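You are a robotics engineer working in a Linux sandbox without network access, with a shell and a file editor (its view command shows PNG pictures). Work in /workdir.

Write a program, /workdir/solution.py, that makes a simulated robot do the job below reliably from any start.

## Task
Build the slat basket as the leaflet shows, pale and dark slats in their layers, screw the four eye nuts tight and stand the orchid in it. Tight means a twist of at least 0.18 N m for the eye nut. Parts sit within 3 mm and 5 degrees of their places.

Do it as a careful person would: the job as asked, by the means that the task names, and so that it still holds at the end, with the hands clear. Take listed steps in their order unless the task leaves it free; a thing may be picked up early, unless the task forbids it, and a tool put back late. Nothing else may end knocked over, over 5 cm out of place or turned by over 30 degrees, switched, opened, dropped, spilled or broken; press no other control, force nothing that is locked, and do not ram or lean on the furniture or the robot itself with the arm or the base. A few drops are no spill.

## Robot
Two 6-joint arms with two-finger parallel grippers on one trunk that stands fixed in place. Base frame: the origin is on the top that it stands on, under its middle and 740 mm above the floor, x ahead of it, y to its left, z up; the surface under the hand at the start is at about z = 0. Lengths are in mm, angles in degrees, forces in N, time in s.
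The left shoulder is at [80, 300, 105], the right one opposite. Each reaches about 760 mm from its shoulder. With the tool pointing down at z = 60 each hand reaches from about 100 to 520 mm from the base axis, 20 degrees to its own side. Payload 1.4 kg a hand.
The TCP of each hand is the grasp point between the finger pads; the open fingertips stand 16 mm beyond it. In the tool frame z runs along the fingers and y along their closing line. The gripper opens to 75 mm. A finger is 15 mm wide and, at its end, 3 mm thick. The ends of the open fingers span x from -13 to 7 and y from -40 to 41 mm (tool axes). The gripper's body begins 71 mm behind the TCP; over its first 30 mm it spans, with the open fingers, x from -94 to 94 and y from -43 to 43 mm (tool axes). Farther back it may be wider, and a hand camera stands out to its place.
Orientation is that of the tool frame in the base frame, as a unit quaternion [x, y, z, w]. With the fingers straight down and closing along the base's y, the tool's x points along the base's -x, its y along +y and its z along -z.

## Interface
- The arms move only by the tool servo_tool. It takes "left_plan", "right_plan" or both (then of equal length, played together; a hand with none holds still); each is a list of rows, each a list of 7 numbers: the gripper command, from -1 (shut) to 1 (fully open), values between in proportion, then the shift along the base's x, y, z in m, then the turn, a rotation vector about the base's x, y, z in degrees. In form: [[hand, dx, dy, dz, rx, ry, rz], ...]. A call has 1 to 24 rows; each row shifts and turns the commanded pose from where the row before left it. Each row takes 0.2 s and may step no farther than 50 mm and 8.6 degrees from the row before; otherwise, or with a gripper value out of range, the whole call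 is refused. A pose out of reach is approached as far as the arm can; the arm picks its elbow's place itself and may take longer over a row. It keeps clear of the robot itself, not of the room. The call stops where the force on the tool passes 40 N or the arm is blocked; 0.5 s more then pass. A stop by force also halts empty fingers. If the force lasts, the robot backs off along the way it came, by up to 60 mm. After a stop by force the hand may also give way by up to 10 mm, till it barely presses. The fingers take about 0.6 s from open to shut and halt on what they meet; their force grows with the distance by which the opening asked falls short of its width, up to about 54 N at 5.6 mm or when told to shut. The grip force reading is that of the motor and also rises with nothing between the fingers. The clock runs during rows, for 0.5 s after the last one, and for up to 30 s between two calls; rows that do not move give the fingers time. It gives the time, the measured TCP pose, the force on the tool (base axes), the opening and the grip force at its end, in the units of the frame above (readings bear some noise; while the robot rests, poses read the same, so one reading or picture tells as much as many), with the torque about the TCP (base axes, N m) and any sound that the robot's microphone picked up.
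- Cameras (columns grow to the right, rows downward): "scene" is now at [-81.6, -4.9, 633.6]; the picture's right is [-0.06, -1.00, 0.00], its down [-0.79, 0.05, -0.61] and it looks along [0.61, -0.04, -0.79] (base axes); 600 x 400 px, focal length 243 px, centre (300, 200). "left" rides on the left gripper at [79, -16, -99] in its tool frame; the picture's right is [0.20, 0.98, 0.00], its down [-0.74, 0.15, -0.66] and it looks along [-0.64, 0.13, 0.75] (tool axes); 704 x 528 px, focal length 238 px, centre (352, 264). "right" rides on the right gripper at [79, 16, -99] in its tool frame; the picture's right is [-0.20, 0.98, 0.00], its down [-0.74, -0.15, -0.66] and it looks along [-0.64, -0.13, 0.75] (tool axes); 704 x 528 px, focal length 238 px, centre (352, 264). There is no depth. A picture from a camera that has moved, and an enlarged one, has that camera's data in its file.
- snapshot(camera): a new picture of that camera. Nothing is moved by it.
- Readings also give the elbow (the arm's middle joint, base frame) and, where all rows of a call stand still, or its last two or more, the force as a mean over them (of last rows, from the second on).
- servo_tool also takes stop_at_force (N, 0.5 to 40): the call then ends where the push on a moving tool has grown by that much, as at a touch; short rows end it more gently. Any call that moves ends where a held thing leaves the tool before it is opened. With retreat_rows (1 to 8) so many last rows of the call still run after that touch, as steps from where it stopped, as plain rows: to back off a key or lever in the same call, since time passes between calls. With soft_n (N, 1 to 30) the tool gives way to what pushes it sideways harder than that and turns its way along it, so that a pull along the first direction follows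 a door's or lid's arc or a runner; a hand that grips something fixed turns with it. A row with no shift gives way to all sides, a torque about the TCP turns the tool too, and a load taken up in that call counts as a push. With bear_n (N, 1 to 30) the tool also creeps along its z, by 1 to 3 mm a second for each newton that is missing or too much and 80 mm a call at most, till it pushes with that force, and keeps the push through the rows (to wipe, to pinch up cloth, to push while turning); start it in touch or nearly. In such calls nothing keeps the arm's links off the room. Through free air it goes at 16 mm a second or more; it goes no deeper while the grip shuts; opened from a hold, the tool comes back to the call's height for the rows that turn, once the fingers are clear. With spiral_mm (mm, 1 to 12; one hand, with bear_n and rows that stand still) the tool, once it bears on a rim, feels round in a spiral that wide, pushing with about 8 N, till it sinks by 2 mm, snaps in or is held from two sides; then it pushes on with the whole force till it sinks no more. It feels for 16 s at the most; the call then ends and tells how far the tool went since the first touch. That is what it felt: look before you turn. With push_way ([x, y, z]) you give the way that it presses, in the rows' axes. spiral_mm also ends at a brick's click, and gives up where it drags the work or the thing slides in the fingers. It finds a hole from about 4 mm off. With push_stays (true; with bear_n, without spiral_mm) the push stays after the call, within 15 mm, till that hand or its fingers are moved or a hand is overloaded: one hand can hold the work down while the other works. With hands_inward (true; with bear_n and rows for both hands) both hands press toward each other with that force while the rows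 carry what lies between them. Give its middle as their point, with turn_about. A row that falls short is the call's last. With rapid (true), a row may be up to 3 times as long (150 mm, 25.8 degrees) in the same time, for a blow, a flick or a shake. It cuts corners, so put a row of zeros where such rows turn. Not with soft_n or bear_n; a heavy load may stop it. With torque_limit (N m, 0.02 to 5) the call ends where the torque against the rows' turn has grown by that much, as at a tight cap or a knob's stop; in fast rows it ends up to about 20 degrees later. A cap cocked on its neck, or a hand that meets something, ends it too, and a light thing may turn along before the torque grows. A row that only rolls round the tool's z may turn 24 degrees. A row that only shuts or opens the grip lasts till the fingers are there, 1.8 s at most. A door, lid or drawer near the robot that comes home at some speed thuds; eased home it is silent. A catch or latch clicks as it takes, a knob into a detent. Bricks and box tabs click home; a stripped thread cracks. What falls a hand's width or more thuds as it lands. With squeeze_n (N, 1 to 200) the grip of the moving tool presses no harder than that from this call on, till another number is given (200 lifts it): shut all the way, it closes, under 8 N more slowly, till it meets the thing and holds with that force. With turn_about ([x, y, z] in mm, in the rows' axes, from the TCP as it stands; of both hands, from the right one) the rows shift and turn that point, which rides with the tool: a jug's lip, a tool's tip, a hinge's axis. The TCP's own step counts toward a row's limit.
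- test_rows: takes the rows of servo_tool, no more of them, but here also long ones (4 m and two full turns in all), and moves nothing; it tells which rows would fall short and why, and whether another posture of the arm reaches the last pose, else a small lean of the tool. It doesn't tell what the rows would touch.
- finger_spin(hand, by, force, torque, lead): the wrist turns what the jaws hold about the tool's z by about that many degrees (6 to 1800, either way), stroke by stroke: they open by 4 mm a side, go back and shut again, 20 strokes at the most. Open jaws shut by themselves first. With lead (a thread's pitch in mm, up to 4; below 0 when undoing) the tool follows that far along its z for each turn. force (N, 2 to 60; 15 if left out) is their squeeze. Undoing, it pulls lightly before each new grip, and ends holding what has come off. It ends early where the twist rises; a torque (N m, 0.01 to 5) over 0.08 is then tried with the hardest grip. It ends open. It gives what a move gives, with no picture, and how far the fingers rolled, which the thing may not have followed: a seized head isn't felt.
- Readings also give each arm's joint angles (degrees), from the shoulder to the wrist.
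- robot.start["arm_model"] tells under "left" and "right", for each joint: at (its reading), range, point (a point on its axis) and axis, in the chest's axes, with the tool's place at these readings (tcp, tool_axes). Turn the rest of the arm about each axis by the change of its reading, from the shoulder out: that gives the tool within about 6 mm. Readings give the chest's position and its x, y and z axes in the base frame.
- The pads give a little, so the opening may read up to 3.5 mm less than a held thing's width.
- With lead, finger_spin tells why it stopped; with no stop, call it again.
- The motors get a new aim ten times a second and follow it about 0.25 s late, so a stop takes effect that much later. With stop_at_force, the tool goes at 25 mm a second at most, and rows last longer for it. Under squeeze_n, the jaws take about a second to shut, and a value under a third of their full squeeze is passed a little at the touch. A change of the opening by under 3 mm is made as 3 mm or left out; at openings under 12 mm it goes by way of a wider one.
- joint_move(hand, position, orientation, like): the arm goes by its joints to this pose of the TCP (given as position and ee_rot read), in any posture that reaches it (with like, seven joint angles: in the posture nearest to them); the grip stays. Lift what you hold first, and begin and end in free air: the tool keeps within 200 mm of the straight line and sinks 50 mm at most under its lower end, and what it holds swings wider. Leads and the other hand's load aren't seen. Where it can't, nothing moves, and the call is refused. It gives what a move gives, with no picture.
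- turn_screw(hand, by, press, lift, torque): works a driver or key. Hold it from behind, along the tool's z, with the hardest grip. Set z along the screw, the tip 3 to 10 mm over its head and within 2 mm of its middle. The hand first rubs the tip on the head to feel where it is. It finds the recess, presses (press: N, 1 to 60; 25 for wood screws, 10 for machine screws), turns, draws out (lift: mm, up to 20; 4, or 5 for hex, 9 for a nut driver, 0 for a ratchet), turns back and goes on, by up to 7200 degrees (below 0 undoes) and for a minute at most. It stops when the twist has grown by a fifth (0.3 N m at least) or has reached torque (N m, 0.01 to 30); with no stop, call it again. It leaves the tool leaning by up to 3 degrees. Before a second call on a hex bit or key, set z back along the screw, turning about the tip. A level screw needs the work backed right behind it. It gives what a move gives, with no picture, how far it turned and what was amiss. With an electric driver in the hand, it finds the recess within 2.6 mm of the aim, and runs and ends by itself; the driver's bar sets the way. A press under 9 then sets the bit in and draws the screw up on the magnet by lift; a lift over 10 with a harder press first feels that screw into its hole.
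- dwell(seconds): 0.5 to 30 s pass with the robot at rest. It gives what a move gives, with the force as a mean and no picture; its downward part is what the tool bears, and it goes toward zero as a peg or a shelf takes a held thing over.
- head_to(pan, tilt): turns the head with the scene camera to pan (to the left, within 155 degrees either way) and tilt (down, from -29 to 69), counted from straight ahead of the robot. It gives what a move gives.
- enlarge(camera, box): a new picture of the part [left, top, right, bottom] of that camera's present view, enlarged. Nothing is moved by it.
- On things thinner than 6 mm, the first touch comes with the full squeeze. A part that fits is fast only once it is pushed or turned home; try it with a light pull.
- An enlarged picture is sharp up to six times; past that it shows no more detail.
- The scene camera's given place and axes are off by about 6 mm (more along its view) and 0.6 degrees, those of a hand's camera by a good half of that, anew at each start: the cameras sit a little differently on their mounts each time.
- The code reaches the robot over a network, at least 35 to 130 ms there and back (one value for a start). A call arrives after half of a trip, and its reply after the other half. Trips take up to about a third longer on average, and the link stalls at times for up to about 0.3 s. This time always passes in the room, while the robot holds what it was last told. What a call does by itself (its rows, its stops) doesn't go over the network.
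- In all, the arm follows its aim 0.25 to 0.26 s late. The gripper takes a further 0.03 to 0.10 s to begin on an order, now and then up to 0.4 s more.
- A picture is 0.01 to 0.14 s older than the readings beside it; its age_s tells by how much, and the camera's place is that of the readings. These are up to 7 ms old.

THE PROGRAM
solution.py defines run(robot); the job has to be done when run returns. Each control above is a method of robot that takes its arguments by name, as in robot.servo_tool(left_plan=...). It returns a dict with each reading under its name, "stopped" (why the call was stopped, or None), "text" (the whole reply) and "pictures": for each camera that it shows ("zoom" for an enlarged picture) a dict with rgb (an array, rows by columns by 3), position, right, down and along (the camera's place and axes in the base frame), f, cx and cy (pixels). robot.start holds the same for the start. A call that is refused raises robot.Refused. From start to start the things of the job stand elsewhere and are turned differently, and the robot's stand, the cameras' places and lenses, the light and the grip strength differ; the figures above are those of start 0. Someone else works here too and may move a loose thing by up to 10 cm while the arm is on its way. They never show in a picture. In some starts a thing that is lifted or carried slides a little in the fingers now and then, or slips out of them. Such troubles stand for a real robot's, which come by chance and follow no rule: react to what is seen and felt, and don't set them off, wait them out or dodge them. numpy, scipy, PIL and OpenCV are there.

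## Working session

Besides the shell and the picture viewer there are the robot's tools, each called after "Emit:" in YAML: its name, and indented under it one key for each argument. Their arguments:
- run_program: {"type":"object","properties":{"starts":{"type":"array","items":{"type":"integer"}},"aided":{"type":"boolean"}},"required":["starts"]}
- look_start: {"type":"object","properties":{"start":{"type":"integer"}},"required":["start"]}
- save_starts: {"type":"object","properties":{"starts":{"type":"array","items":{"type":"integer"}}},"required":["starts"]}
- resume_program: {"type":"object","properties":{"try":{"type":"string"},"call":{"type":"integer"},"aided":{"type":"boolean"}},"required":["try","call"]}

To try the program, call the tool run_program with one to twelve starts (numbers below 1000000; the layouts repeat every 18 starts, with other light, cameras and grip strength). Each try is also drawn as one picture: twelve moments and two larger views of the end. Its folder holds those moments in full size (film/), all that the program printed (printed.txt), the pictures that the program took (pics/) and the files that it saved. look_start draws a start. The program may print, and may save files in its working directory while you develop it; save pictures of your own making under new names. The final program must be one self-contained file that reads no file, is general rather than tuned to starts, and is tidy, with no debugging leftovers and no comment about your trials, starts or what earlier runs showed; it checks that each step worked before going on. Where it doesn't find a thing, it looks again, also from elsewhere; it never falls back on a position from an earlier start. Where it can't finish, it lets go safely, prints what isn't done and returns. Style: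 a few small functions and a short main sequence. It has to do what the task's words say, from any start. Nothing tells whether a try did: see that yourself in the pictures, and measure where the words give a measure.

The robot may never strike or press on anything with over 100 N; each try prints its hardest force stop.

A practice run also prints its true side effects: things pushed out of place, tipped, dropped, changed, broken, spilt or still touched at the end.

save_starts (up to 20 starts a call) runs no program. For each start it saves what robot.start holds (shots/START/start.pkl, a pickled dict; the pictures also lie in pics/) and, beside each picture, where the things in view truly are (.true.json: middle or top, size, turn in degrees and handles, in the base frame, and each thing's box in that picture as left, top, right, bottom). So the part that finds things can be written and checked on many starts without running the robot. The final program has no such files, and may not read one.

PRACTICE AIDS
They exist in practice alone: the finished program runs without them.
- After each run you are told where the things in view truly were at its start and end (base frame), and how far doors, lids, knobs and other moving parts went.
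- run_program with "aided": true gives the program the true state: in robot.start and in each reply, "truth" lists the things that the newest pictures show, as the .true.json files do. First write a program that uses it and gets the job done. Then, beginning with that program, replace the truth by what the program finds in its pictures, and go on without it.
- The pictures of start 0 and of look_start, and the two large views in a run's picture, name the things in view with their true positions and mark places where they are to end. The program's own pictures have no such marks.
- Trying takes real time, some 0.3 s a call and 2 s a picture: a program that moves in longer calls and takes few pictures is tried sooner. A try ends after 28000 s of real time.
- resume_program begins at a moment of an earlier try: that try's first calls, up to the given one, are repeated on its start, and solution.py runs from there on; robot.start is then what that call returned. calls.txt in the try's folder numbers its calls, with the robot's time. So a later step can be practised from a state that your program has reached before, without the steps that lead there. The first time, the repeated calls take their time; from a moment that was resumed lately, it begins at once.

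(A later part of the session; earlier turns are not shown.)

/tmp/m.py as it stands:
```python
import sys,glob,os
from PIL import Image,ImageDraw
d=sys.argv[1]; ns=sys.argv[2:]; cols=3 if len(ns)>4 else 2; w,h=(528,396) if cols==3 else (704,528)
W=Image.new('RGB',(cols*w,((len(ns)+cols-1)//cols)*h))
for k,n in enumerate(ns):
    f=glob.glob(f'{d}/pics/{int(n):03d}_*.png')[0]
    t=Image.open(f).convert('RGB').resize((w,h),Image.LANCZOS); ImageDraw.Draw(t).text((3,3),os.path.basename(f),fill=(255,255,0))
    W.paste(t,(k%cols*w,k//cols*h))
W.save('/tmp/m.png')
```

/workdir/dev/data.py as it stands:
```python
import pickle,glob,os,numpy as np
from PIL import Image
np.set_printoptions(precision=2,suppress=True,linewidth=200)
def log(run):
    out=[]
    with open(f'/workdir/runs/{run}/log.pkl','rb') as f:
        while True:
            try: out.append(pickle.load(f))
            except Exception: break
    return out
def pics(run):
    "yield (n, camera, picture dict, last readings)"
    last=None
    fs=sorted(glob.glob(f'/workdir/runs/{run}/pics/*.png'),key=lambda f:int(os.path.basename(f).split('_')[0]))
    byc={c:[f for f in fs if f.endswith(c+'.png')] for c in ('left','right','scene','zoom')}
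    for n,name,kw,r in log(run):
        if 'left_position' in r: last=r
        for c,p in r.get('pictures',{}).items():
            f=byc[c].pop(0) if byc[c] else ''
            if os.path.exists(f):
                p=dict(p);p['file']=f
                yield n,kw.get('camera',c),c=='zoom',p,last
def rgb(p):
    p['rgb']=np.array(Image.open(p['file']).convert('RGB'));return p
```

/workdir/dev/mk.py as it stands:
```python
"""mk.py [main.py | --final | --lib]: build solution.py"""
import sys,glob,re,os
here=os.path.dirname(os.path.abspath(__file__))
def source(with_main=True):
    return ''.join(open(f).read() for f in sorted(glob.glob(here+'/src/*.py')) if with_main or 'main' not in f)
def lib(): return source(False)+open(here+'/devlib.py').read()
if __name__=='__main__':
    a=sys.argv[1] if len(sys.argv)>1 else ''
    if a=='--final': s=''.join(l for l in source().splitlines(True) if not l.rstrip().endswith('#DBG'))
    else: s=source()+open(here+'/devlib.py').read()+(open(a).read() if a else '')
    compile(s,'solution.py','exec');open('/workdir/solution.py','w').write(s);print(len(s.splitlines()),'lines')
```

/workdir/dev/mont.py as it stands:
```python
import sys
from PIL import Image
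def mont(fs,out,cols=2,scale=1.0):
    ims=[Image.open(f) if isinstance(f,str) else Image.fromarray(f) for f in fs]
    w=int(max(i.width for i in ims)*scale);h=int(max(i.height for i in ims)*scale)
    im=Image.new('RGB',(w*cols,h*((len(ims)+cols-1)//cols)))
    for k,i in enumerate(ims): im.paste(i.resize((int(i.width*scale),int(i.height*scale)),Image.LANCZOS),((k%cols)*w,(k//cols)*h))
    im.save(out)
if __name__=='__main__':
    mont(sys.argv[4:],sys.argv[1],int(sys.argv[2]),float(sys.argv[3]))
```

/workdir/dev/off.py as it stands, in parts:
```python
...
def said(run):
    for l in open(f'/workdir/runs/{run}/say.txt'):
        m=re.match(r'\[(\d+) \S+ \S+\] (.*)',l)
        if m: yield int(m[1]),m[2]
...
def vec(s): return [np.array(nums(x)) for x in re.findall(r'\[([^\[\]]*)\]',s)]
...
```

View /workdir/runs/053_start3067/film.png

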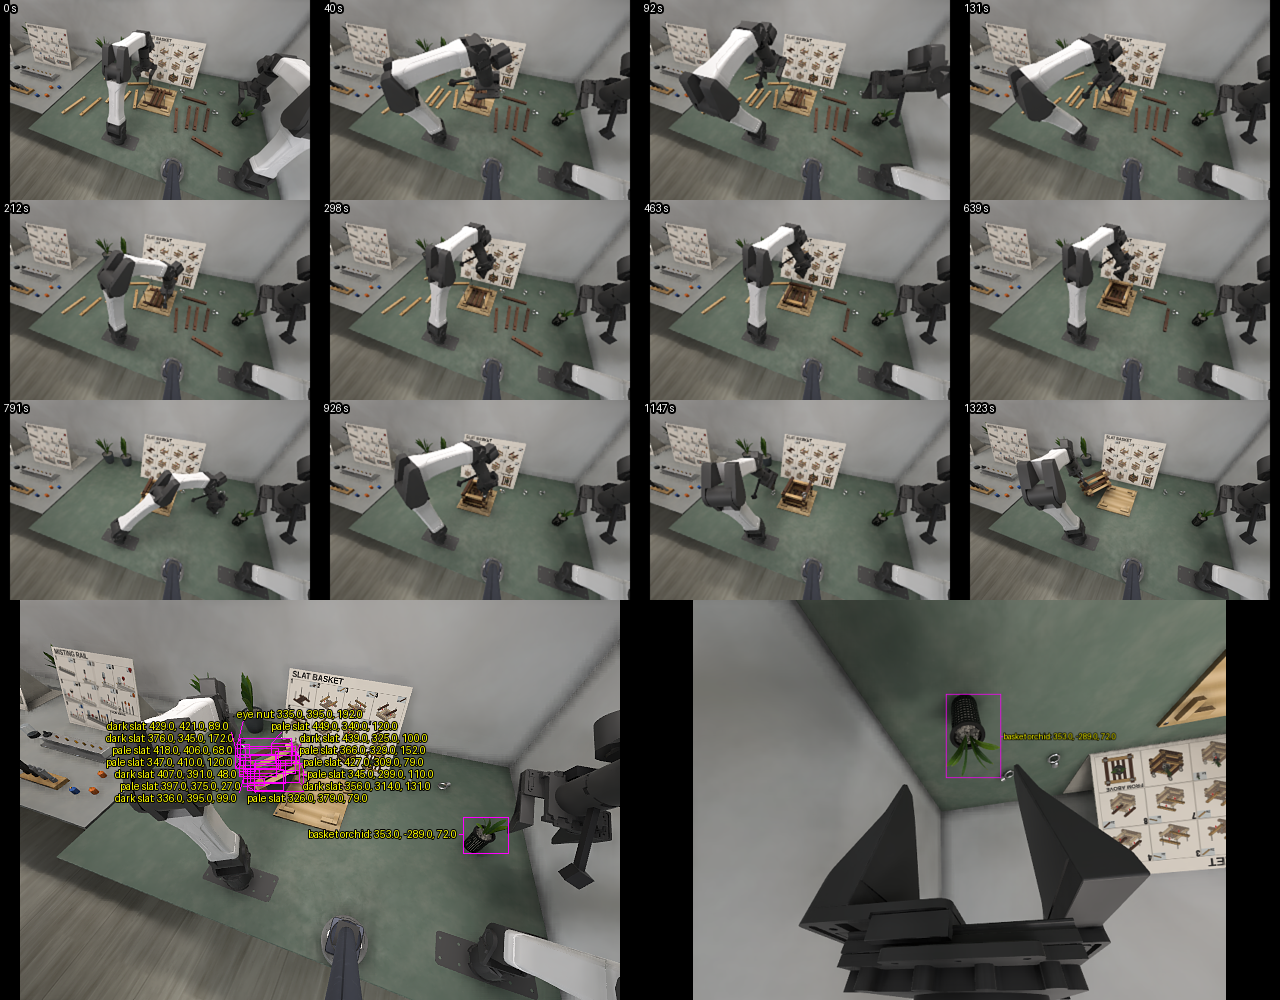

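```bash
cd /workdir; ls runs/053_start3067/pics | grep png | sort -n | tail -32 | tr '\n' ' '; echo; tail -110 runs/053_start3067/calls.txt | awk '{printf "%s:%s:%s ", $1,$2,substr($4,1,4)}'; echo; cat dev/src/70_handling.py
```

```text
437_zoom.png 444_left.png 453_zoom.png 456_zoom.png 457_left.png 459_left.png 462_zoom.png 469_left.png 477_zoom.png 481_zoom.png 482_left.png 484_left.png 487_zoom.png 494_left.png 515_left.png 522_zoom.png 524_zoom.png 525_left.png 533_left.png 537_zoom.png 647_left.png 663_left.png 678_left.png 685_zoom.png 687_zoom.png 688_left.png 695_left.png 704_left.png 709_left.png 717_left.png 727_left.png 735_left.png 
584:1101.0:serv 585:1102.7:serv 586:1108.5:serv 587:1113.9:serv 588:1118.5:serv 589:1118.5:snap 590:1121.1:serv 591:1123.2:serv 592:1125.4:serv 593:1126.5:serv 594:1127.9:serv 595:1130.9:serv 596:1136.5:serv 597:1137.7:serv 598:1139.8:serv 599:1142.4:serv 600:1144.0:serv 601:1146.5:serv 602:1148.7:serv 603:1151.9:serv 604:1151.9:snap 605:1153.6:serv 606:1155.8:serv 607:1157.9:serv 608:1159.3:serv 609:1162.2:serv 610:1167.7:serv 611:1169.0:serv 612:1171.6:serv 613:1174.0:serv 614:1175.6:serv 615:1178.2:serv 616:1179.6:serv 617:1185.0:serv 618:1187.8:serv 619:1187.8:snap 620:1189.7:serv 621:1191.8:serv 622:1194.0:serv 623:1194.9:serv 624:1196.3:serv 625:1199.2:serv 626:1199.3:enla 627:1203.0:serv 628:1203.1:enla 629:1203.4:snap 630:1205.5:serv 631:1207.3:serv 632:1210.3:serv 633:1212.8:serv 634:1214.8:serv 635:1214.8:snap 636:1217.0:serv 637:1218.7:serv 638:1220.5:serv 639:1222.3:serv 640:1224.0:serv 641:1227.0:serv 642:1229.5:serv 643:1231.5:serv 644:1231.5:snap 645:1233.7:serv 646:1236.7:serv 647:1239.3:serv 648:1241.2:serv 649:1241.3:snap 650:1243.5:serv 651:1245.2:serv 652:1247.0:serv 653:1248.7:serv 654:1251.7:serv 655:1254.3:serv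 656:1256.0:serv 657:1256.1:snap 658:1258.3:serv 659:1260.2:serv 660:1262.0:serv 661:1263.7:serv 662:1265.5:serv 663:1268.7:serv 664:1271.4:serv 665:1273.4:serv 666:1273.4:snap 667:1275.8:serv 668:1277.8:serv 669:1279.5:serv 670:1281.3:serv 671:1284.3:serv 672:1286.8:serv 673:1288.8:serv 674:1288.8:snap 675:1291.0:serv 676:1294.2:serv 677:1296.4:serv 678:1298.4:serv 679:1299.3:serv 680:1301.3:serv 681:1303.4:serv 682:1304.7:serv 683:1306.4:serv 684:1308.7:serv 685:1310.4:serv 686:1311.3:serv 687:1313.0:serv 688:1315.2:serv 689:1317.0:serv 690:1317.8:serv 691:1319.5:serv 692:1321.7:serv 693:1323.4:serv 


# ---------------------------------------------------------------- grips and where to use them

FLAT_SLAT, SLAT_ON_ITS_SIDE = 17.2, 13.5  # widths as the jaws read them


class Grip:
    """A way to hold a thing: the tool's pose in the thing's frame, the jaws' openings and what speaks against it.

    The tool may come off that pose by a skew; the thing then squares up as the jaws shut.
    askew is the pose, off the one it settles in, in which the thing is let go."""

    def __init__(self, tool, opening, width, cost, skew=pose(), askew=pose()):
        self.tool, self.opening, self.width, self.cost, self.skew, self.askew = tool, opening, width, cost, skew, askew


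def pinching(point, yaw, tilt):
    """The tool's pose with the fingertips' lowest edge at this point."""
    R = pointing(yaw, tilt)
    return pose(R, point - R @ [FINGER[0, 2 if tilt > 0 else 1], 0, TIP])


def slat_grips():
    """Across the slat. For more reach the hand comes leaning, or turned so that the slat swings round on the bench."""
    bites = (-3.5, 36, 0), (-3.5, 28, 0.7), (2.5, 28, 3.5)  # the fingertips' height, the opening and the added cost
    for along, tilt in grid((0, -20, 20, -40, 40, -58, 58, -72, 76), (0, 8, 14, 20, 26, 32, 40)):
        cost = (along / 40) ** 2 + abs(tilt - 20) / 15
        for lean, (height, opening, more) in itertools.product((0, -7, 7, -14, 14), bites):
            yield Grip(pinching((along, 0, height), 0, tilt), opening, FLAT_SLAT, cost + more + abs(lean) / 4,
                       pose(rx(lean * DEG), (0, 0, abs(lean) * DEG * opening / 2)))
        for swing in (-20, 20, -35, 35) * int(tilt >= 20 and abs(along) < 60):
            yield Grip(pinching((along, 0, -3.5), 0, tilt), 36 + abs(swing) / 2, FLAT_SLAT, cost + 1 + abs(swing) / 20,
                       level(along, 0, 0, swing * DEG) @ shift(-along))


def tipping_grips():
    """By the upper half of a slat that lies on its side. It is let go on an edge, rolled so far that it falls flat."""
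    for along, tilt, side in grid((0, -20, 20, -40, 40, -58, 58), (0, 8, 14, 20, 26, 32), (1, -1)):
        askew = shift(0, -side * SLAT[4], 3 - SLAT[5]) @ pose(rx(-side * 55 * DEG)) @ shift(0, -side * SLAT[5], SLAT[5])
        yield Grip(pinching((along, 0, 2), 0, tilt), 24, SLAT_ON_ITS_SIDE, (along / 40) ** 2 + tilt / 20, askew=askew)


def toward_foot(kind, point, tilt):
    """The tool's two poses on a lying thing when it is tilted toward the thing's foot. Tilting back stands that up."""
    return [inv(kind.rest) @ shift(*point) @ pinching((0, 0, 0), 90 - 90 * way, way * tilt) for way in (1, -1)]


def flat_nut_grips():
    """Across the ring. The nut is let go nearly upright, on the rim of its foot."""
    for tilt, back, (opening, cost) in itertools.product((45, 40), (45, 40), ((46, 0), (38, 1))):
        for tool in toward_foot(FLAT_NUT, (1, 0, 1), tilt):
            side, left_over = np.sign(tool[1, 2]), (102 - tilt - back) * DEG
            rim = shift(0, side * COLLAR, NUT_FOOT)
            askew = rim @ pose(rx(-side * left_over)) @ inv(rim)
            yield Grip(tool, opening, 27.0, cost + (90 - tilt - back) / 4, askew=askew)


def righting_grips(kind, point, opening, width):
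    return [Grip(tool, opening, width, abs(tilt - 37) / 8)
            for tilt in (32, 37, 42) for tool in toward_foot(kind, point, tilt)]


def lying_grips(kind, holds):
    """Grips that leave a lying thing as it lies. A hold is the fingertips' point, a yaw, a lean, a width and a cost."""
    for (point, yaw, lean, width, cost), half, tilt, (room, more) in itertools.product(
            holds, (0, 180), (10, 18, 25, 32, 40, 46), ((19, 0), (10, 1))):
        frame = level(*point, (yaw + half) * DEG) @ shift(z=6) @ pose(rx(lean * DEG)) @ shift(z=abs(lean) / 8 - 6)
        tool = inv(kind.rest) @ frame @ pinching((tilt / 8 - 5, 0, 0), 0, tilt)
        yield Grip(tool, width + room, width, cost + more + tilt / 40)


def upright_nut_grips():
    """By the faces of the ring; a quarter turn on, the same grip takes the ring by its edges."""
    for tilt in (20, 24, 28, 32, 35):
        yield Grip(pinching((-2, 0, -6), 0, tilt), 22, 5.4, abs(tilt - 26) / 8)


def pot_grips(yaws, tilts):
    """With the fingers' ends on the pot's rim. A steep hand brushes the leaves, and only a flat one can cross them."""
    for yaw, tilt in grid(yaws, tilts):
        tool = pose(pointing(yaw, tilt), (0, 0, POT_HEIGHT - 3)) @ shift(1, 0, -7)
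        yield Grip(tool, OPEN, 50.5, max((tilt - 35) / 15, (35 - tilt) / 6) + min((yaw / 28) ** 2, 2))


def cheapest_first(*grips):
    return sorted(itertools.chain(*grips), key=lambda grip: grip.cost)


BY_RING = [((0, 0, 1), yaw, 0, 27.0 + abs(yaw) / 30, abs(yaw) / 30) for yaw in (0, -15, 15, -30, 30)]
BY_RING_FACES = [((-2, 0, 7), 0, 0, 5.4, 0)]
BY_COLLAR = [((20, 0, 3), yaw, lean, 18.0, 1 + abs(yaw) / 15 + abs(lean) / 15)
             for yaw in (0, -12, 12) for lean in (0, -10, 10, -20, 20)]
BY_ENDS = [((6, 0, 1), 90 + yaw, 0, 39.5, 2.5 + abs(yaw) / 15) for yaw in (0, -15, 15)]
BY_POT = [((-35, 0, 12 + abs(lean) / 5), 0, lean, 46.5, abs(lean) / 15) for lean in (0, -12, 12, -22, 22)]
GRIPS = {**dict.fromkeys(SLATS.values(), cheapest_first(slat_grips())),
         FLAT_NUT: cheapest_first(flat_nut_grips()),
         EDGEWISE_NUT: cheapest_first(righting_grips(EDGEWISE_NUT, (-2, 0, 6), 28, 5.4)),
         UPRIGHT_NUT: cheapest_first(upright_nut_grips()),
         ORCHID: cheapest_first(pot_grips(range(-36, 37, 9), (22, 26, 30, 35, 42, 50))),
         FALLEN_ORCHID: cheapest_first(righting_grips(FALLEN_ORCHID, (-66, 0, 13), 68, 50.5))}
RELAY_GRIPS = {**GRIPS,  # for a move from one spot of the bench to another
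               FLAT_NUT: cheapest_first(lying_grips(FLAT_NUT, BY_RING + BY_COLLAR + BY_ENDS)),
               EDGEWISE_NUT: cheapest_first(lying_grips(EDGEWISE_NUT, BY_RING_FACES + BY_COLLAR + BY_ENDS)),
               ORCHID: cheapest_first(GRIPS[ORCHID], pot_grips(range(-90, 90, 10), [57])),
               FALLEN_ORCHID: cheapest_first(lying_grips(FALLEN_ORCHID, BY_POT))}


def strain(slack, ample, least):
    """A cost that grows as a margin shrinks from ample to the least that will do."""
    return np.inf if slack < least else 3 * max((ample - slack) / (ample - least), 0) ** 2


class Way:
    """How the hand comes to a spot: the thing's turn there, and the tool's poses at the way's top and at its end."""

    def __init__(self, cost=np.inf, turn=None, top=None, end=None):
        self.cost, self.turn, self.top, self.end = cost, turn, top, end


class Spot:
    """Where a thing lies or is to go. The hand comes in from rise above; the thing may be let go drop above it."""

    def __init__(self, kind, T, thing=None, rise=None, slant=None, drop=0, cost=0.0):
        self.kind, self.pose, self.thing, self.drop, self.cost = kind, T, thing, drop, cost
        self.rise = rise or (40.0 if kind.tone in SLATS else 60.0)
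        self.slant = (6.0 if kind.name == ORCHID.name else 0.6) if slant is None else slant
        self.known, self.solids = {}, {}

    def above(self, T):
        """The top of the way in that ends at the tool pose T."""
        return shift(*self.rise * unit(AXES[2] - self.slant * T[:3, 2])) @ T

    def clearance(self, site, arm, T, opening, load=None):
        if arm not in self.solids:
            self.solids[arm] = site.obstacles(arm, self.thing, parked=True)
        return site.gaps(arm, arm.ik(T), opening, self.solids[arm], load).min()

    def ways(self, site, arm, grip):
        swung = (self.kind, inv(grip.tool)) if self.thing and heading(grip.skew) else None
        for turn in (pose(), level(0, 0, 0, np.pi)):
            T = self.pose @ turn @ (grip.skew if self.thing else grip.askew) @ grip.tool
            q, top = arm.ik(T), self.above(T)
            cost = self.cost + strain(min(arm.leeway(q), arm.leeway(arm.ik(top))), 14, 2) + 0.1 * q[5] ** 2
            for drop in range(0, self.drop + 1, 5) if cost < np.inf else ():
                end = shift(z=drop) @ T
                gap = self.clearance(site, arm, end, grip.opening, swung)
                if gap > 1.5:
                    gap = min(gap, self.clearance(site, arm, between(end, top, 0.5), grip.opening),
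                              self.clearance(site, arm, top, OPEN if self.thing else grip.opening) - 3)
                    yield Way(cost + drop / 10 + strain(gap, 8, 1.5), turn, top, end)

    def way(self, site, arm, grip):
        """The best way in with this grip."""
        if (arm, grip) not in self.known:
            ways = list(self.ways(site, arm, grip))
            for way, (other, q) in itertools.product(ways, site.shunned):
                way.cost += (other is arm) * 2 * np.exp(-np.sum((arm.ik(way.end) - q) ** 2) / (25 * DEG) ** 2)
            self.known[arm, grip] = min(ways, key=lambda way: way.cost, default=Way())
        return self.known[arm, grip]


class Move:
    """A thing's passage in one grip from a source to a target, and the hand's ways to these."""

    def __init__(self, site, arm, grip, source, target):
        self.arm, self.grip, self.source, self.target = arm, grip, source, target
        self.take, self.give = source.way(site, arm, grip), target.way(site, arm, grip)
        self.cost = grip.cost + self.take.cost + self.give.cost


def best_move(site, grips, sources, targets, limit):
    """The cheapest way under this limit to take a thing from one of the sources to one of the targets, if any."""
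    best = None
    for grip, arm, source, target in itertools.product(grips, site.arms, sources, targets):
        cost = grip.cost
        if cost >= limit:
            break
        for spot in (source, target) if len(sources) < len(targets) else (target, source):
            near = cost + spot.cost < limit and np.linalg.norm(spot.pose[:2, 3] - arm.foot[:2]) < 720
            cost += spot.way(site, arm, grip).cost if near else np.inf
        if cost < limit:
            best, limit = Move(site, arm, grip, source, target), cost - 0.3
    return best


def free_spots(site, kind, yaws):
    """Clear places on the bench for a thing, those first that the builder reaches best."""
    arm, solids, spots = site.builder, site.obstacles(site.builder, parked=True), []
    for azimuth, radius, yaw in grid(range(-90, 91, 8), range(220, 441, 30), yaws):
        T = level(*arm.foot[:2], 0, azimuth * DEG) @ level(radius, 0, 0, yaw * DEG) @ kind.rest
        skin = apply(T, kind.skin[::len(kind.skin) // 60 + 1])
        gap = min(distances(solids, balls(skin, 0)).min(), site.room_at(skin).min() - 40)
        if gap > 14 and skin[:, 0].min() > 70 and site.on_bench(skin):
            cost = abs(radius - 320) / 100 + abs(yaw) / 60 + abs(azimuth) / 100 + strain(gap, 35, 14) / 2
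            spots.append(Spot(kind, T, cost=cost))
    return sorted(spots, key=lambda spot: spot.cost)


def spot_of(thing, cost=0.0):
    return Spot(thing.kind, thing.pose, thing, cost=cost)


def onward(spot):
    """A free spot as it will be with its thing on it."""
    return spot_of(Thing(spot.kind, spot.pose))


def handy(site, thing, limit, **changes):
    """Whether a thing could be gripped at a cost under the limit if the site were changed like this."""
    site, spot = copy.copy(site), spot_of(thing)
    vars(site).update(changes)
    return any(spot.way(site, arm, grip).cost < limit - grip.cost
               for grip in RELAY_GRIPS[thing.kind] if grip.cost < limit for arm in site.arms)


def move_away(site, thing, suits, limit):
    """A move of a thing to a free spot where it suits."""
    spots = (spot for spot in free_spots(site, thing.kind, range(-180, 180, 30)) if suits(onward(spot).thing))
    return best_move(site, RELAY_GRIPS[thing.kind], [spot_of(thing)], list(itertools.islice(spots, 200)), limit)


def unblock(site, things):
    """A move that takes away what keeps the hands off one of these things, or hides the bench round it."""
    for thing, other in itertools.product(things, site.things):
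        rest, near = [t for t in site.things if t is not other], 0 < apart(other.pose, thing.pose) < 260
        if near and (other.kind is ORCHID or handy(site, thing, 8, things=rest)):
            move = move_away(site, other, lambda moved: apart(moved.pose, thing.pose) > 260, 14)
            if move:
                return move
    return None


def relay(site, kind, sources, targets, limit):
    """A move to a spot from where a target can be reached under the limit, or else to a handier spot."""
    best, others = None, []
    for yaw in (0, -30, 30, -60, 60, -100, 100, -140, 140, 180):
        spots = free_spots(site, kind, [yaw])
        for radius in (1, 40, 60, 80, 100):
            move = best_move(site, RELAY_GRIPS[kind], sources, spots, best.cost - 0.3 if best else 14)
            if not move or best_move(site, GRIPS[kind], [onward(move.target)], targets, limit):
                best = move or best
                break
            others.append(move)
            spots = [spot for spot in spots if apart(spot.pose, move.target.pose) > radius]
    return best or best_move(site, GRIPS[kind], sources, targets, 16) or min(others, key=lambda m: m.cost, default=None)


def ideal_cost(site, kind, targets):
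    """The cost of a move to the best target from a spot where the thing lies perfectly."""
    ideal = np.inf
    for grip, arm, target in itertools.product(GRIPS[kind], site.arms, targets[:8]):
        if grip.cost < ideal:
            ideal = min(ideal, grip.cost + target.way(site, arm, grip).cost)
    if ideal == np.inf:
        raise Mishap(f"the {kind.name}'s place is out of reach")
    return ideal


def standing_spots(site, lying, kind, targets):
    """Free spots where a lying thing can be stood up, and from where it can well be taken to one of the targets."""
    limit = ideal_cost(site, kind, targets) + 1.5
    spots = (spot for spot in free_spots(site, kind, (-15, 15, -40, 40))
             if any(spot.way(site, arm, grip).cost < 8 for arm in site.arms[::-1] for grip in GRIPS[lying])
             and best_move(site, GRIPS[kind], [onward(spot)], targets, limit))
    return list(itertools.islice(spots, 40))


def tip_over(site, thing):
    """A move that lays a slat flat which lies on its side."""
    spots = [Spot(spot.kind, spot.pose, slant=6.0) for spot in free_spots(site, thing.kind, (60, 90, 120))]
    return best_move(site, cheapest_first(tipping_grips()), [spot_of(thing)], spots, 14)


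def plan(site, wanted, targets):
    """The next move toward bringing a thing of this kind to a target. One that lies the wrong way is stood up first."""
    things = [thing for thing in site.things if thing.kind.name == wanted.name]
    things.sort(key=lambda t: t.failures - 2 * (t.kind is wanted) + apart(t.pose, shift(*site.builder.foot)) / 1000)
    for thing in things:
        if thing.on_its_side and (move := tip_over(site, thing)):
            return move
    for kind in dict.fromkeys(thing.kind for thing in things):
        goals = targets if kind is wanted else standing_spots(site, kind, wanted, targets)
        sources = [spot_of(t, k / 10 + t.failures) for k, t in enumerate(t for t in things if t.kind is kind)]
        ideal = ideal_cost(site, kind, goals)
        move = best_move(site, GRIPS[kind], sources, goals, ideal + 3) or relay(site, kind, sources, goals, ideal + 2.7)
        if move:
            return move
    move = unblock(site, things)
    if not move:
        raise Mishap(f"no {wanted.name} can be gripped" if things else f"no {wanted.name} was found")
    return move


# ---------------------------------------------------------------- picking up and putting down

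def refresh(site, view, centre):
    """Bring the list of loose things up to date from a close view. Gives the known things that it showed well."""
    found, shown = merged(site.sightings(view, KINDS, centre, 170)), []
    say("  seen", [(DEV.name(t.kind), t.pose[:2, 3].round().tolist(), round(float(t.score), 2)) for t in found])  #DBG
    for old in site.things:
        for new in [t for t in found if t.kind.name == old.kind.name and t.clashes(old)][:1]:
            found.remove(new)
            if new.score > min(old.score, WELL_SEEN) or old.is_gone(view):
                old.kind, old.pose, old.score = new.kind, new.pose, max(new.score, old.score)
                shown.append(old)
    site.list_things(found + [thing for thing in site.things if thing in shown or not thing.is_gone(view)])
    return shown


def confirm(site, move):
    """Look at the thing from just above. Gives the move for what was seen, if it still holds.

    A thing that has shown poorly from several sides is taken to be where it was seen best."""
    arm, thing, site.move = move.arm, move.source.thing, move
    park(site, site.other(arm))
    if arm.opening < OPEN:
        arm.set_jaws(OPEN)
    travel(site, arm, arm.ik(move.take.top))
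    view = arm.look()
    shown = thing in refresh(site, view, thing.pose[:2, 3])
    if thing in site.things and thing.kind is move.source.kind and (shown or thing.failures >= 1):
        thing.pose = thing.kind.closely(view, thing.pose) if shown else thing.pose
        say(" confirm", shown, thing.score, thing.pose[:3, 3] - move.source.pose[:3, 3], thing.pose[2, 3])  #DBG
        move, here = Move(site, arm, move.grip, spot_of(thing), move.target), arm.where()
        if move.cost < np.inf and apart(move.take.top, here) < 25 and turned(move.take.top, here) < 25 * DEG:
            return move
    thing.failures += 0.5
    site.shun(arm, site.move.take)
    return None


def measure_held(arm):
    """Find how the held thing sits in the hand."""
    kind, seat = arm.held
    T = arm.where()
    fit = kind.in_hand(arm.look(apply(T @ seat, corners(kind.box)), 25), T @ seat)
    say(" held", round(fit.share, 2), fit.count, twist(inv(T @ seat) @ fit.pose) / [1, 1, 1, DEG, DEG, DEG])  #DBG
    if fit.share > 0.5:
        arm.held = kind, inv(T) @ fit.pose


def seat_in_hand(tool, T, off):
    """A thing's pose in a hand that has shut this far off the pose T; along their closing line the jaws centre it."""
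    return shift(*-off @ T[:3, :3] * [1, 0, 1]) @ inv(tool)


def pick_up(site, move):
    """Take the thing and lift it. Tells whether it is in the hand."""
    arm, grip, thing, top, T = move.arm, move.grip, move.source.thing, move.take.top, move.take.end
    arm.set_jaws(grip.opening)
    arm.arrive(between(top, T, 0.55), 1.5, tries=3)
    off = arm.settle(T, 4.0)
    width = arm.set_jaws(0.0) if np.linalg.norm(off) < 4 else 0.0
    say(" pick", arm.hand, off, width)  #DBG
    if abs(width - grip.width) > 2.2:
        thing.failures, thing.score = thing.failures + 1, POORLY_SEEN
        thing.on_its_side = thing.kind.tone in SLATS and abs(width - SLAT_ON_ITS_SIDE) < 1.5
        site.shun(arm, move.take)
        arm.set_jaws(grip.opening)
        arm.straight(top, 6.0)
        return False
    site.things.remove(thing)
    site.move, arm.held, arm.held_width = move, (thing.kind, seat_in_hand(grip.tool, T, off)), width
    arm.follow([arm.ik(shift(z=8) @ T), arm.ik(top)], [3, 7])
    if thing.kind in AS_BUILT and not thing.on_its_side:
        measure_held(arm)
    return True


def carry(site, move):
    """Take the held thing to the top of its way in, and see whether it has slid in the fingers."""
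    travel(site, move.arm, move.arm.ik(move.give.top))
    measure_held(move.arm)


def let_go(arm, opening, away):
    arm.held = None
    arm.set_jaws(opening)
    arm.straight(away, 7.0)


def put_down(site, move, spot, way):
    """Set the held thing down on a spot of the bench."""
    arm = move.arm
    T = way.end @ inv(move.grip.tool) @ inv(arm.held[1])
    travel(site, arm, arm.ik(way.top))
    arm.arrive(between(way.top, T, 0.6), 1.5, tries=2)
    if np.linalg.norm(arm.settle(T, 3.0)) > BLOCKED and spot is not move.source:
        raise Mishap(f"something lies where the {spot.kind.name} was to be put")
    site.things.append(Thing(spot.kind, spot.pose, WELL_SEEN))
    let_go(arm, move.grip.opening, way.top)


def shift_aside(site, move):
    """Carry out a move to a spot of the bench, if the thing is where it was and can be gripped."""
    move = confirm(site, move)
    if move and pick_up(site, move):
        put_down(site, move, move.target, move.give)


def fetch(site, kind, targets):
    """Get a thing of this kind into a hand, in a grip that suits one of the targets; gives that move."""
    for _ in range(14):
        move = plan(site, kind, targets)
        say("move", DEV.name(move.source.kind), move.arm.hand, move.cost, move.source.pose[:2, 3], move.target.pose[:3, 3], twist(move.grip.tool)[[0, 2]], np.arccos(-move.take.end[2, 2]) / DEG, move.grip.width, move.target in targets)  #DBG
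        if move.target not in targets:
            shift_aside(site, move)
        elif (move := confirm(site, move)) and pick_up(site, move):
            return move
    raise Mishap(f"no {kind.name} could be fetched")
```

```bash
cd /workdir; python3 /tmp/m.py runs/053_start3067 687 688 695 704 709 717; cp /tmp/m.png /tmp/m1.png; for n in 688 695 704 709 717 727 735; do echo -n "$n "; cut -c1-48 runs/053_start3067/pics/${n}_left.json; echo; done; cat dev/src/80_basket.py; sed -n 128,280p dev/src/40_arm.py
```

```text
688 {"position": [225.5, 177.4, 245.8], "right": [-0

695 {"position": [217.6, 181.7, 235.7], "right": [-0

704 {"position": [224.0, 178.2, 233.8], "right": [-0

709 {"position": [224.1, 178.1, 226.9], "right": [-0

717 {"position": [223.8, 180.6, 226.4], "right": [-0

727 {"position": [224.5, 182.2, 230.9], "right": [-0

735 {"position": [204.7, 184.4, 239.3], "right": [-0



# ---------------------------------------------------------------- the slats

LAYERS = (PALE, PALE, DARK, DARK, PALE, PALE, DARK)
SEARCH = np.r_[np.zeros((2, 2)), grid((2.2, -2.2), [0]), grid([0], (2, -2)), grid((2.2, -2.2), (2, -2)),
               circle(4.5, 0, 8)[:, :2]]  # where a slat is tried, one after the other, beside its sighted place


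def slat_places():
    """The slats' kinds and poses in the jig's frame, from the bottom up."""
    for layer, tone in enumerate(LAYERS):
        middle = level(0, 0, FLOOR_TOP + PITCH_OF_LAYERS * (layer - 0.5), layer % 2 * np.pi / 2)
        for side in (-1, 1):
            yield SLATS[tone], middle @ shift(y=side * ROD_PLACE)


FINISHED = [*slat_places(), *((UPRIGHT_NUT, shift(*rod) @ level(0, 0, 17, a)) for rod in RODS for a in (0, np.pi / 2))]


def make_room(site):
    """Move out what the basket is going to wall in, as far as it can be gripped by now."""
    def stays_free(thing):
        return handy(site, thing, 3.5, built=FINISHED, things=[])

    for thing in [t for t in site.things if apart(t.pose, site.jig) < 280 and t.failures < 4 and not t.stays_free]:
        thing.stays_free = stays_free(thing)
        if thing in site.things and not thing.stays_free:
            move = move_away(site, thing, stays_free, 7 + len(site.built))
            say("walled in", thing.kind.name, thing.pose[:2, 3], move and (move.arm.hand, move.cost, move.target.pose[:2, 3], move.grip.width))  #DBG
            if move:
                shift_aside(site, move)


def sight_basket(site, arm):
    """Where the basket stands for this arm in its present posture; it has some play in the jig."""
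    view = arm.look()
    site.hide_robot(view, arm)
    if arm.held:
        view.hide(apply(arm.where() @ arm.held[1], arm.held[0].skin), 3)
    upright, leaning = (Fit(view, site.jig, site.jig_edges, spread(4, turns), (14, 10, 6, 4, 3, 2))
                        for turns in ([0.25, 0.25, 0.6], 1.5))
    jig = leaning if leaning.share > upright.share + 0.1 else upright
    basket = Fit(view, jig.pose, site.basket_edges, spread([1.5, 1.5, 0.3], [0.1, 0.1, 0.6]), (4, 3, 2))
    say(" sight", jig.share, jig.count, twist(inv(site.jig) @ jig.pose) / [1, 1, 1, DEG, DEG, DEG], basket.share, basket.count, twist(inv(jig.pose) @ basket.pose) / [1, 1, 1, DEG, DEG, DEG])  #DBG
    if max(jig.share, basket.share) < 0.2:
        raise Mishap("the basket does not show in its place")
    return site.jig if jig.share < 0.5 else jig.pose if basket.share < 0.5 else basket.pose


def thread_slat(site, arm, place):
    """Bring the held slat's holes onto the rods. Gives the tool's pose for the slat in its place."""
    def tool(height):
        return sighted @ shift(z=height + SLAT[5] - place[2, 3]) @ inv(seat)

    seat, sighted = arm.held[1], sight_basket(site, arm) @ place
    arm.arrive(tool(ROD_TOP + 6), 2.0, apply(seat, HOLES), 2)
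    for aside in SEARCH:
        seat, sighted = arm.held[1], sight_basket(site, arm) @ place @ shift(*aside)
        arm.arrive(tool(ROD_TOP + 5), 1.0, apply(seat, HOLES), 5)
        arm.straight(tool(ROD_TOP - 14), 1.5)
        lag = arm.where()[2, 3] - tool(ROD_TOP - 14)[2, 3]
        say(" probe", aside, lag, arm.value("contact_force"), (apply(arm.where() @ seat, HOLES) - apply(tool(ROD_TOP - 14) @ seat, HOLES)).ravel())  #DBG
        measure_held(arm)
        if lag < 5 and turned(seat, arm.held[1]) < 4 * DEG:
            return tool(place[2, 3] - SLAT[5])
        arm.straight(tool(ROD_TOP + 9), 4.0)
        measure_held(arm)
    raise Mishap("a slat would not go onto the rods")


def lay_slat(site, kind, place):
    make_room(site)
    spot = Spot(kind, site.jig @ place, rise=ROD_TOP + SLAT[5] + 16 - place[2, 3], slant=0, drop=30)
    move = fetch(site, kind, [spot])
    arm, way = move.arm, move.give
    drop = way.end[2, 3] - (spot.pose @ way.turn @ move.grip.tool)[2, 3]
    carry(site, move)
    seated = shift(z=drop) @ thread_slat(site, arm, place @ way.turn)
    if seated[2, 3] < arm.where()[2, 3]:
        arm.straight(seated, 5.0, stop_at_force=20)
    say(" down", drop, arm.where()[:3, 3] - seated[:3, 3], arm.value("contact_force"))  #DBG
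    if arm.where()[2, 3] > seated[2, 3] + 9:
        raise Mishap("a slat stuck on its way down the rods")
    site.built.append((kind, place))
    let_go(arm, move.grip.opening, shift(z=way.top[2, 3] - seated[2, 3]) @ seated)
    def play(self, joints, **options):
        """Send the motors through these joint angles, a row each. Gives the reason of a stop, if any."""
        rows = (row for q in joints for row in self.rows_to(self.within_limits(q)))
        while some := list(itertools.islice(rows, 24)):
            self.reply = self.robot.servo_tool(**{self.hand + "_plan": some}, **options)
            if self.reply["stopped"] or "out of reach" in self.reply["text"]:
                self.aim = self.sent = self.read()
                say("stop", self.hand, self.reply["stopped"] or [l for l in self.reply["text"].split("\n") if "out of reach" in l])  #DBG
                return self.reply["stopped"] or "its way is out of reach"
            if "leant" in self.reply["text"]: say("LEANT", [l for l in self.reply["text"].split("\n") if "leant" in l])  #DBG
        return None

    def make_up(self, share):
        """From now on send the motors farther by this share of what they lag behind."""
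        if apart(self.sent, self.read()) > MOST_LAG:
            raise Mishap(f"the {self.hand} arm is held up")
        self.aim = between(self.aim, self.read(), share)

    def start_afresh(self):
        """In free air: stop making up for any lag, and notice where the robot has cut the command short."""
        if apart(self.sent, self.read()) > MOST_LAG or turned(self.sent, self.read()) > 3.5 * DEG:
            say("RESYNC", apart(self.sent, self.read()), turned(self.sent, self.read()) / DEG)  #DBG
            self.sent = self.read()
        self.aim = self.sent

    def paced(self, waypoints, steps):
        """Motor joint angles along true waypoints, the tool going so many mm a row (and turning to match)."""
        joints = np.array([ik(self.hand, self.aim)] + [self.motor_joints(q) for q in waypoints])
        poses = [fk(self.hand, q) for q in joints]
        rows = [max(apart(A, B), 300 * turned(A, B), 150 * np.abs(a - b).max()) / step + 1e-6
                for A, B, a, b, step in zip(poses, poses[1:], joints, joints[1:], np.resize(steps, len(waypoints)))]
        clock = np.r_[0, np.cumsum(rows)]
        ticks = np.linspace(0, clock[-1], int(clock[-1]) + 2)[1:]
        return list(np.array([np.interp(ticks, clock, column) for column in joints.T]).T)

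    def follow(self, waypoints, steps, **options):
        joints = self.paced(waypoints, steps)
        stop = self.play(joints + joints[-1:], **options)
        if stop:
            raise Mishap(f"the {self.hand} arm was stopped: {stop}")
        if self.has_lost_load():
            raise Mishap(f"the {self.held[0].name} slipped out of the hand")

    def has_lost_load(self):
        return self.held and self.value("width") < min(self.held_width - 3, 0.6 * self.held_width)

    def line_to(self, T):
        start = self.fk(self.true_joints(ik(self.hand, self.aim)))
        return [self.ik(between(start, T, share)) for share in np.linspace(0, 1, 9)[1:]]

    def straight(self, T, step=10.0, **options):
        self.follow(self.line_to(T), step, **options)

    def set_jaws(self, opening, rows=3):
        self.opening = opening
        self.play([ik(self.hand, self.aim)] * rows)
        return float(self.value("width"))

    def settle(self, T, step):
        """Go straight to T, and send the motors farther where friction leaves the tool behind. Gives the miss."""
        self.straight(T, step)
        for _ in range(2):
            say("  settle", self.where()[:3, 3] - T[:3, 3], self.value("contact_force"))  #DBG
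            if 1.8 < apart(self.where(), T) < BLOCKED:
                self.make_up(0.8)
                self.straight(T, 2.0)
        return self.where()[:3, 3] - T[:3, 3]

    def arrive(self, T, within, marks=((0, 0, 0),), tries=4):
        """Come down to T with each joint turning the same way every time, and make up for what friction holds back,
        till these points of the tool's frame stand over their places."""
        for _ in range(tries):
            self.follow([self.ik(shift(z=10) @ T) + RUN_UP, self.ik(shift(z=3) @ T), self.ik(T)], [8, 4, 2])
            off = np.linalg.norm((apply(self.where(), marks) - apply(T, marks)) * [1, 1, 0.35], axis=1).max()
            say("  arrive", off, (apply(self.where(), marks) - apply(T, marks)).ravel())  #DBG
            self.make_up(np.clip(off / 3, 0.4, 0.9))
            if off < within:
                break


# ---------------------------------------------------------------- calibration

def twists_of(places, axes, B):
    """The motions, in the frame B, of a unit turn about each of these axes, as columns."""
    places, axes = apply(inv(B), places), axes @ B[:3, :3]
    return np.c_[np.cross(places, axes), axes].T


def motions_of(T, B):
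    """The motions, in the frame B, of unit shifts along and turns about the axes of T, as columns."""
    turns = twists_of(np.tile(T[:3, 3], (3, 1)), T[:3, :3].T, B)
    return np.c_[np.r_[turns[3:], np.zeros((3, 3))], turns]


def pose_doubt(arm, q, B):
    """The covariance, in the frame B, that the joints' play gives to what the hand's camera sees."""
    J = twists_of(*arm.chain(q)[:2], B) * JOINT_PLAY
    return J @ J.T + np.linalg.inv(spread(0.25, 0.04))


class Calibration:
    """Finds the arms' errors and the jig's pose that agree best with all sightings of the jig."""

    def __init__(self, arms):
        self.arms, self.sights, self.jig = arms, [], None

    def add(self, arm, fit, rounds=2):
        if self.jig is None:
            self.jig = level(*fit.pose[:2, 3], 0, heading(fit.pose))
        doubt = np.linalg.inv(fit.gained + spread(30, 10)) + pose_doubt(arm, arm.joints(), fit.pose)
        self.sights.append((arm, ik(arm.hand, arm.read()), fit.seen, np.linalg.inv(doubt)))
        for _ in range(rounds):
            self.improve()

    def residual(self, arm, q, seen):
        """How far the jig should lie from where it was seen, and how that changes with the arm's errors."""
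        places, axes, T = arm.chain(arm.true_joints(q))
        camera = T @ arm.camera
        J = np.c_[twists_of(places, axes, self.jig) @ arm.error_terms(q),
                  motions_of(shift(*arm.foot), self.jig), motions_of(camera, self.jig)]
        return twist(inv(camera @ seen) @ self.jig), -J

    def improve(self):
        own = {arm: slice(3 + 30 * k, 33 + 30 * k) for k, arm in enumerate(self.arms)}
        H, g = 1e-9 * np.eye(63), np.zeros(63)
        for arm in self.arms:
            H[own[arm], own[arm]], g[own[arm]] = arm.certainty, arm.certainty @ (arm.expected - arm.errors)
        for arm, q, seen, weight in self.sights:
            J = np.c_[np.eye(6)[:, [0, 1, 5]], np.zeros((6, 60))]
            miss, J[:, own[arm]] = self.residual(arm, q, seen)
            weight = weight / np.sqrt(1 + miss @ weight @ miss / 30)
            H, g = H + J.T @ weight @ J, g - J.T @ weight @ miss
        step = np.linalg.solve(H, g)
        self.jig = self.jig @ level(step[0], step[1], 0, step[2])
        for arm in self.arms:
            arm.set_errors(arm.errors + step[own[arm]])


def fingertips(arm):
    return np.concatenate(both_fingers(APEX[None], arm.value("width")))


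def apex_pixel(bright, expected, way):
    """The foremost point of the dark finger that points this way near the expected pixel."""
    uv = np.dstack(np.meshgrid(np.arange(bright.shape[1]), np.arange(bright.shape[0])))
    near, ahead = np.linalg.norm(uv - expected, axis=-1) < 0.13 * bright.shape[1], (uv - expected) @ way
    finger, behind = np.percentile(bright[near & (ahead < 0)], 4), np.median(bright[near])
    _, labels, stats, _ = cv2.connectedComponentsWithStats(np.uint8(near & (bright < 0.6 * finger + 0.4 * behind)))
    dark = labels == 1 + stats[1:, cv2.CC_STAT_AREA].argmax()
    tip = uv[dark & (ahead > ahead[dark].max() - 2.5)].mean(0)
    return tip + way * (ahead[dark].max() - (tip - expected) @ way + 0.5)
```

View /tmp/m1.png

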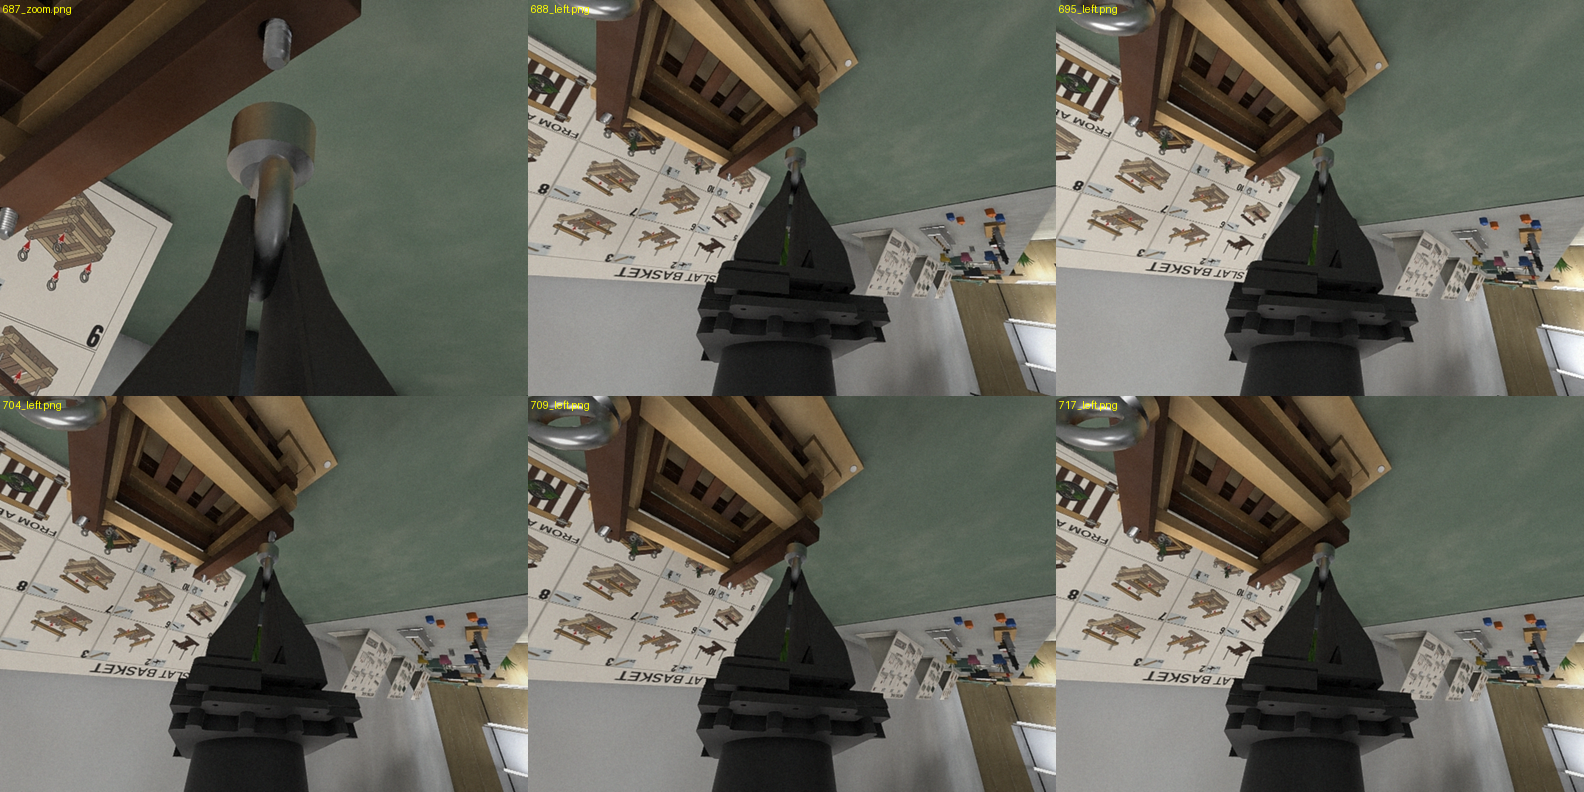

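```bash
cd /workdir/dev; cat > /tmp/k5.py <<'E'
import sys; sys.path.insert(0,'/workdir/dev')
from off import *
rises=[];seqs=[]
for d in sorted(glob.glob('/workdir/runs/04[2-7]_*')):
    run=os.path.basename(d)
    if not os.path.exists(d+'/say.txt'): continue
    Lg={n:(name,kw,r) for n,name,kw,r in log(run) if not name.startswith('note')}
    S=list(said(run)); cur=None
    for i,(n,l) in enumerate(S):
        if l.startswith('  touch'):
            v=vec(l); first=np.linalg.norm(v[0])>5.4
            if first: cur=[]; seqs.append((run,n,cur))
            cur.append(v[1][2])
            name,kw,r=Lg.get(n+1,('',{},{}))
            if name=='servo_tool':
                h=[k for k in kw if k.endswith('_plan')][0][:-5]
                dz=sum(row[3] for row in kw[h+'_plan'])*1000
                rises.append((r[h+'_position'][2]-Lg[n][2][h+'_position'][2],dz,r[h+'_contact_force'][2],Lg[n][2][h+'_contact_force'][2]))
R_=np.array(rises); print(len(R_)); 
for k,nm in enumerate(('rise','commanded','Fz after','Fz touch')): print(nm,np.percentile(R_[:,k],[0,1,5,50,95,100]).round(1))
print('first',np.percentile([s[0] for _,_,s in seqs],[0,2,10,50,90,100]).round(1),'last',np.percentile([s[-1] for _,_,s in seqs],[0,2,10,50,90,100]).round(1))
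print('drop',np.percentile([max(s[:-1])-s[-1] for _,_,s in seqs if len(s)>1],[0,2,10,50,90,100]).round(1),len(seqs))
for run,n,s in seqs:
    if len(s)>2: print(run,n,np.round(s,1))
E
python3 /tmp/k5.py; python3 /tmp/m.py ../runs/053_start3067 704 709 727 735; grep -n "blocked" ../runs/04[0-7]_*/say.txt | grep "stop " | cut -c1-170 | head
```

```text
158
rise [ 8.7 10.3 10.7 12.4 15.3 16.4]
commanded [20.6 20.7 21.7 23.8 25.4 28.1]
Fz after [-4.4 -4.1 -3.  -1.   1.3  2.8]
Fz touch [-3.4 -2.5 -0.5  2.5  6.4  8.4]
first [-4.1 -3.2 -2.  -1.  -0.1  3.5] last [-7.2 -6.2 -5.4 -4.5 -3.1  0.6]
drop [0.8 2.1 2.8 3.4 4.  4.3] 136
043_start2002 1058 [-4.1 -4.3 -7.2]
043_start2010 670 [-0.3 -2.9 -3.1]
043_start2014 797 [-0.9 -1.7 -0.9 -4.7]
045_start2017 899 [-1.  -1.3 -5.2]
045_start2019 977 [-2.  -2.1 -5.6]
045_start2022 664 [-0.9 -4.2 -4.3]
047_start2037 696 [ 0.   0.7  0.6  1.  -2.9]
047_start2037 920 [-0.1 -2.7  1.2 -3. ]
047_start2046 827 [-1.1 -1.2 -0.7 -4.3]
047_start2046 1007 [-2.1 -1.8 -4.9]
047_start2047 807 [ 0.2  0.  -0.3  0.2 -3. ]
047_start2047 1242 [-0.8 -0.7 -0.7 -4.5]
047_start2050 786 [-1.4 -1.6 -1.5 -5.2]
```

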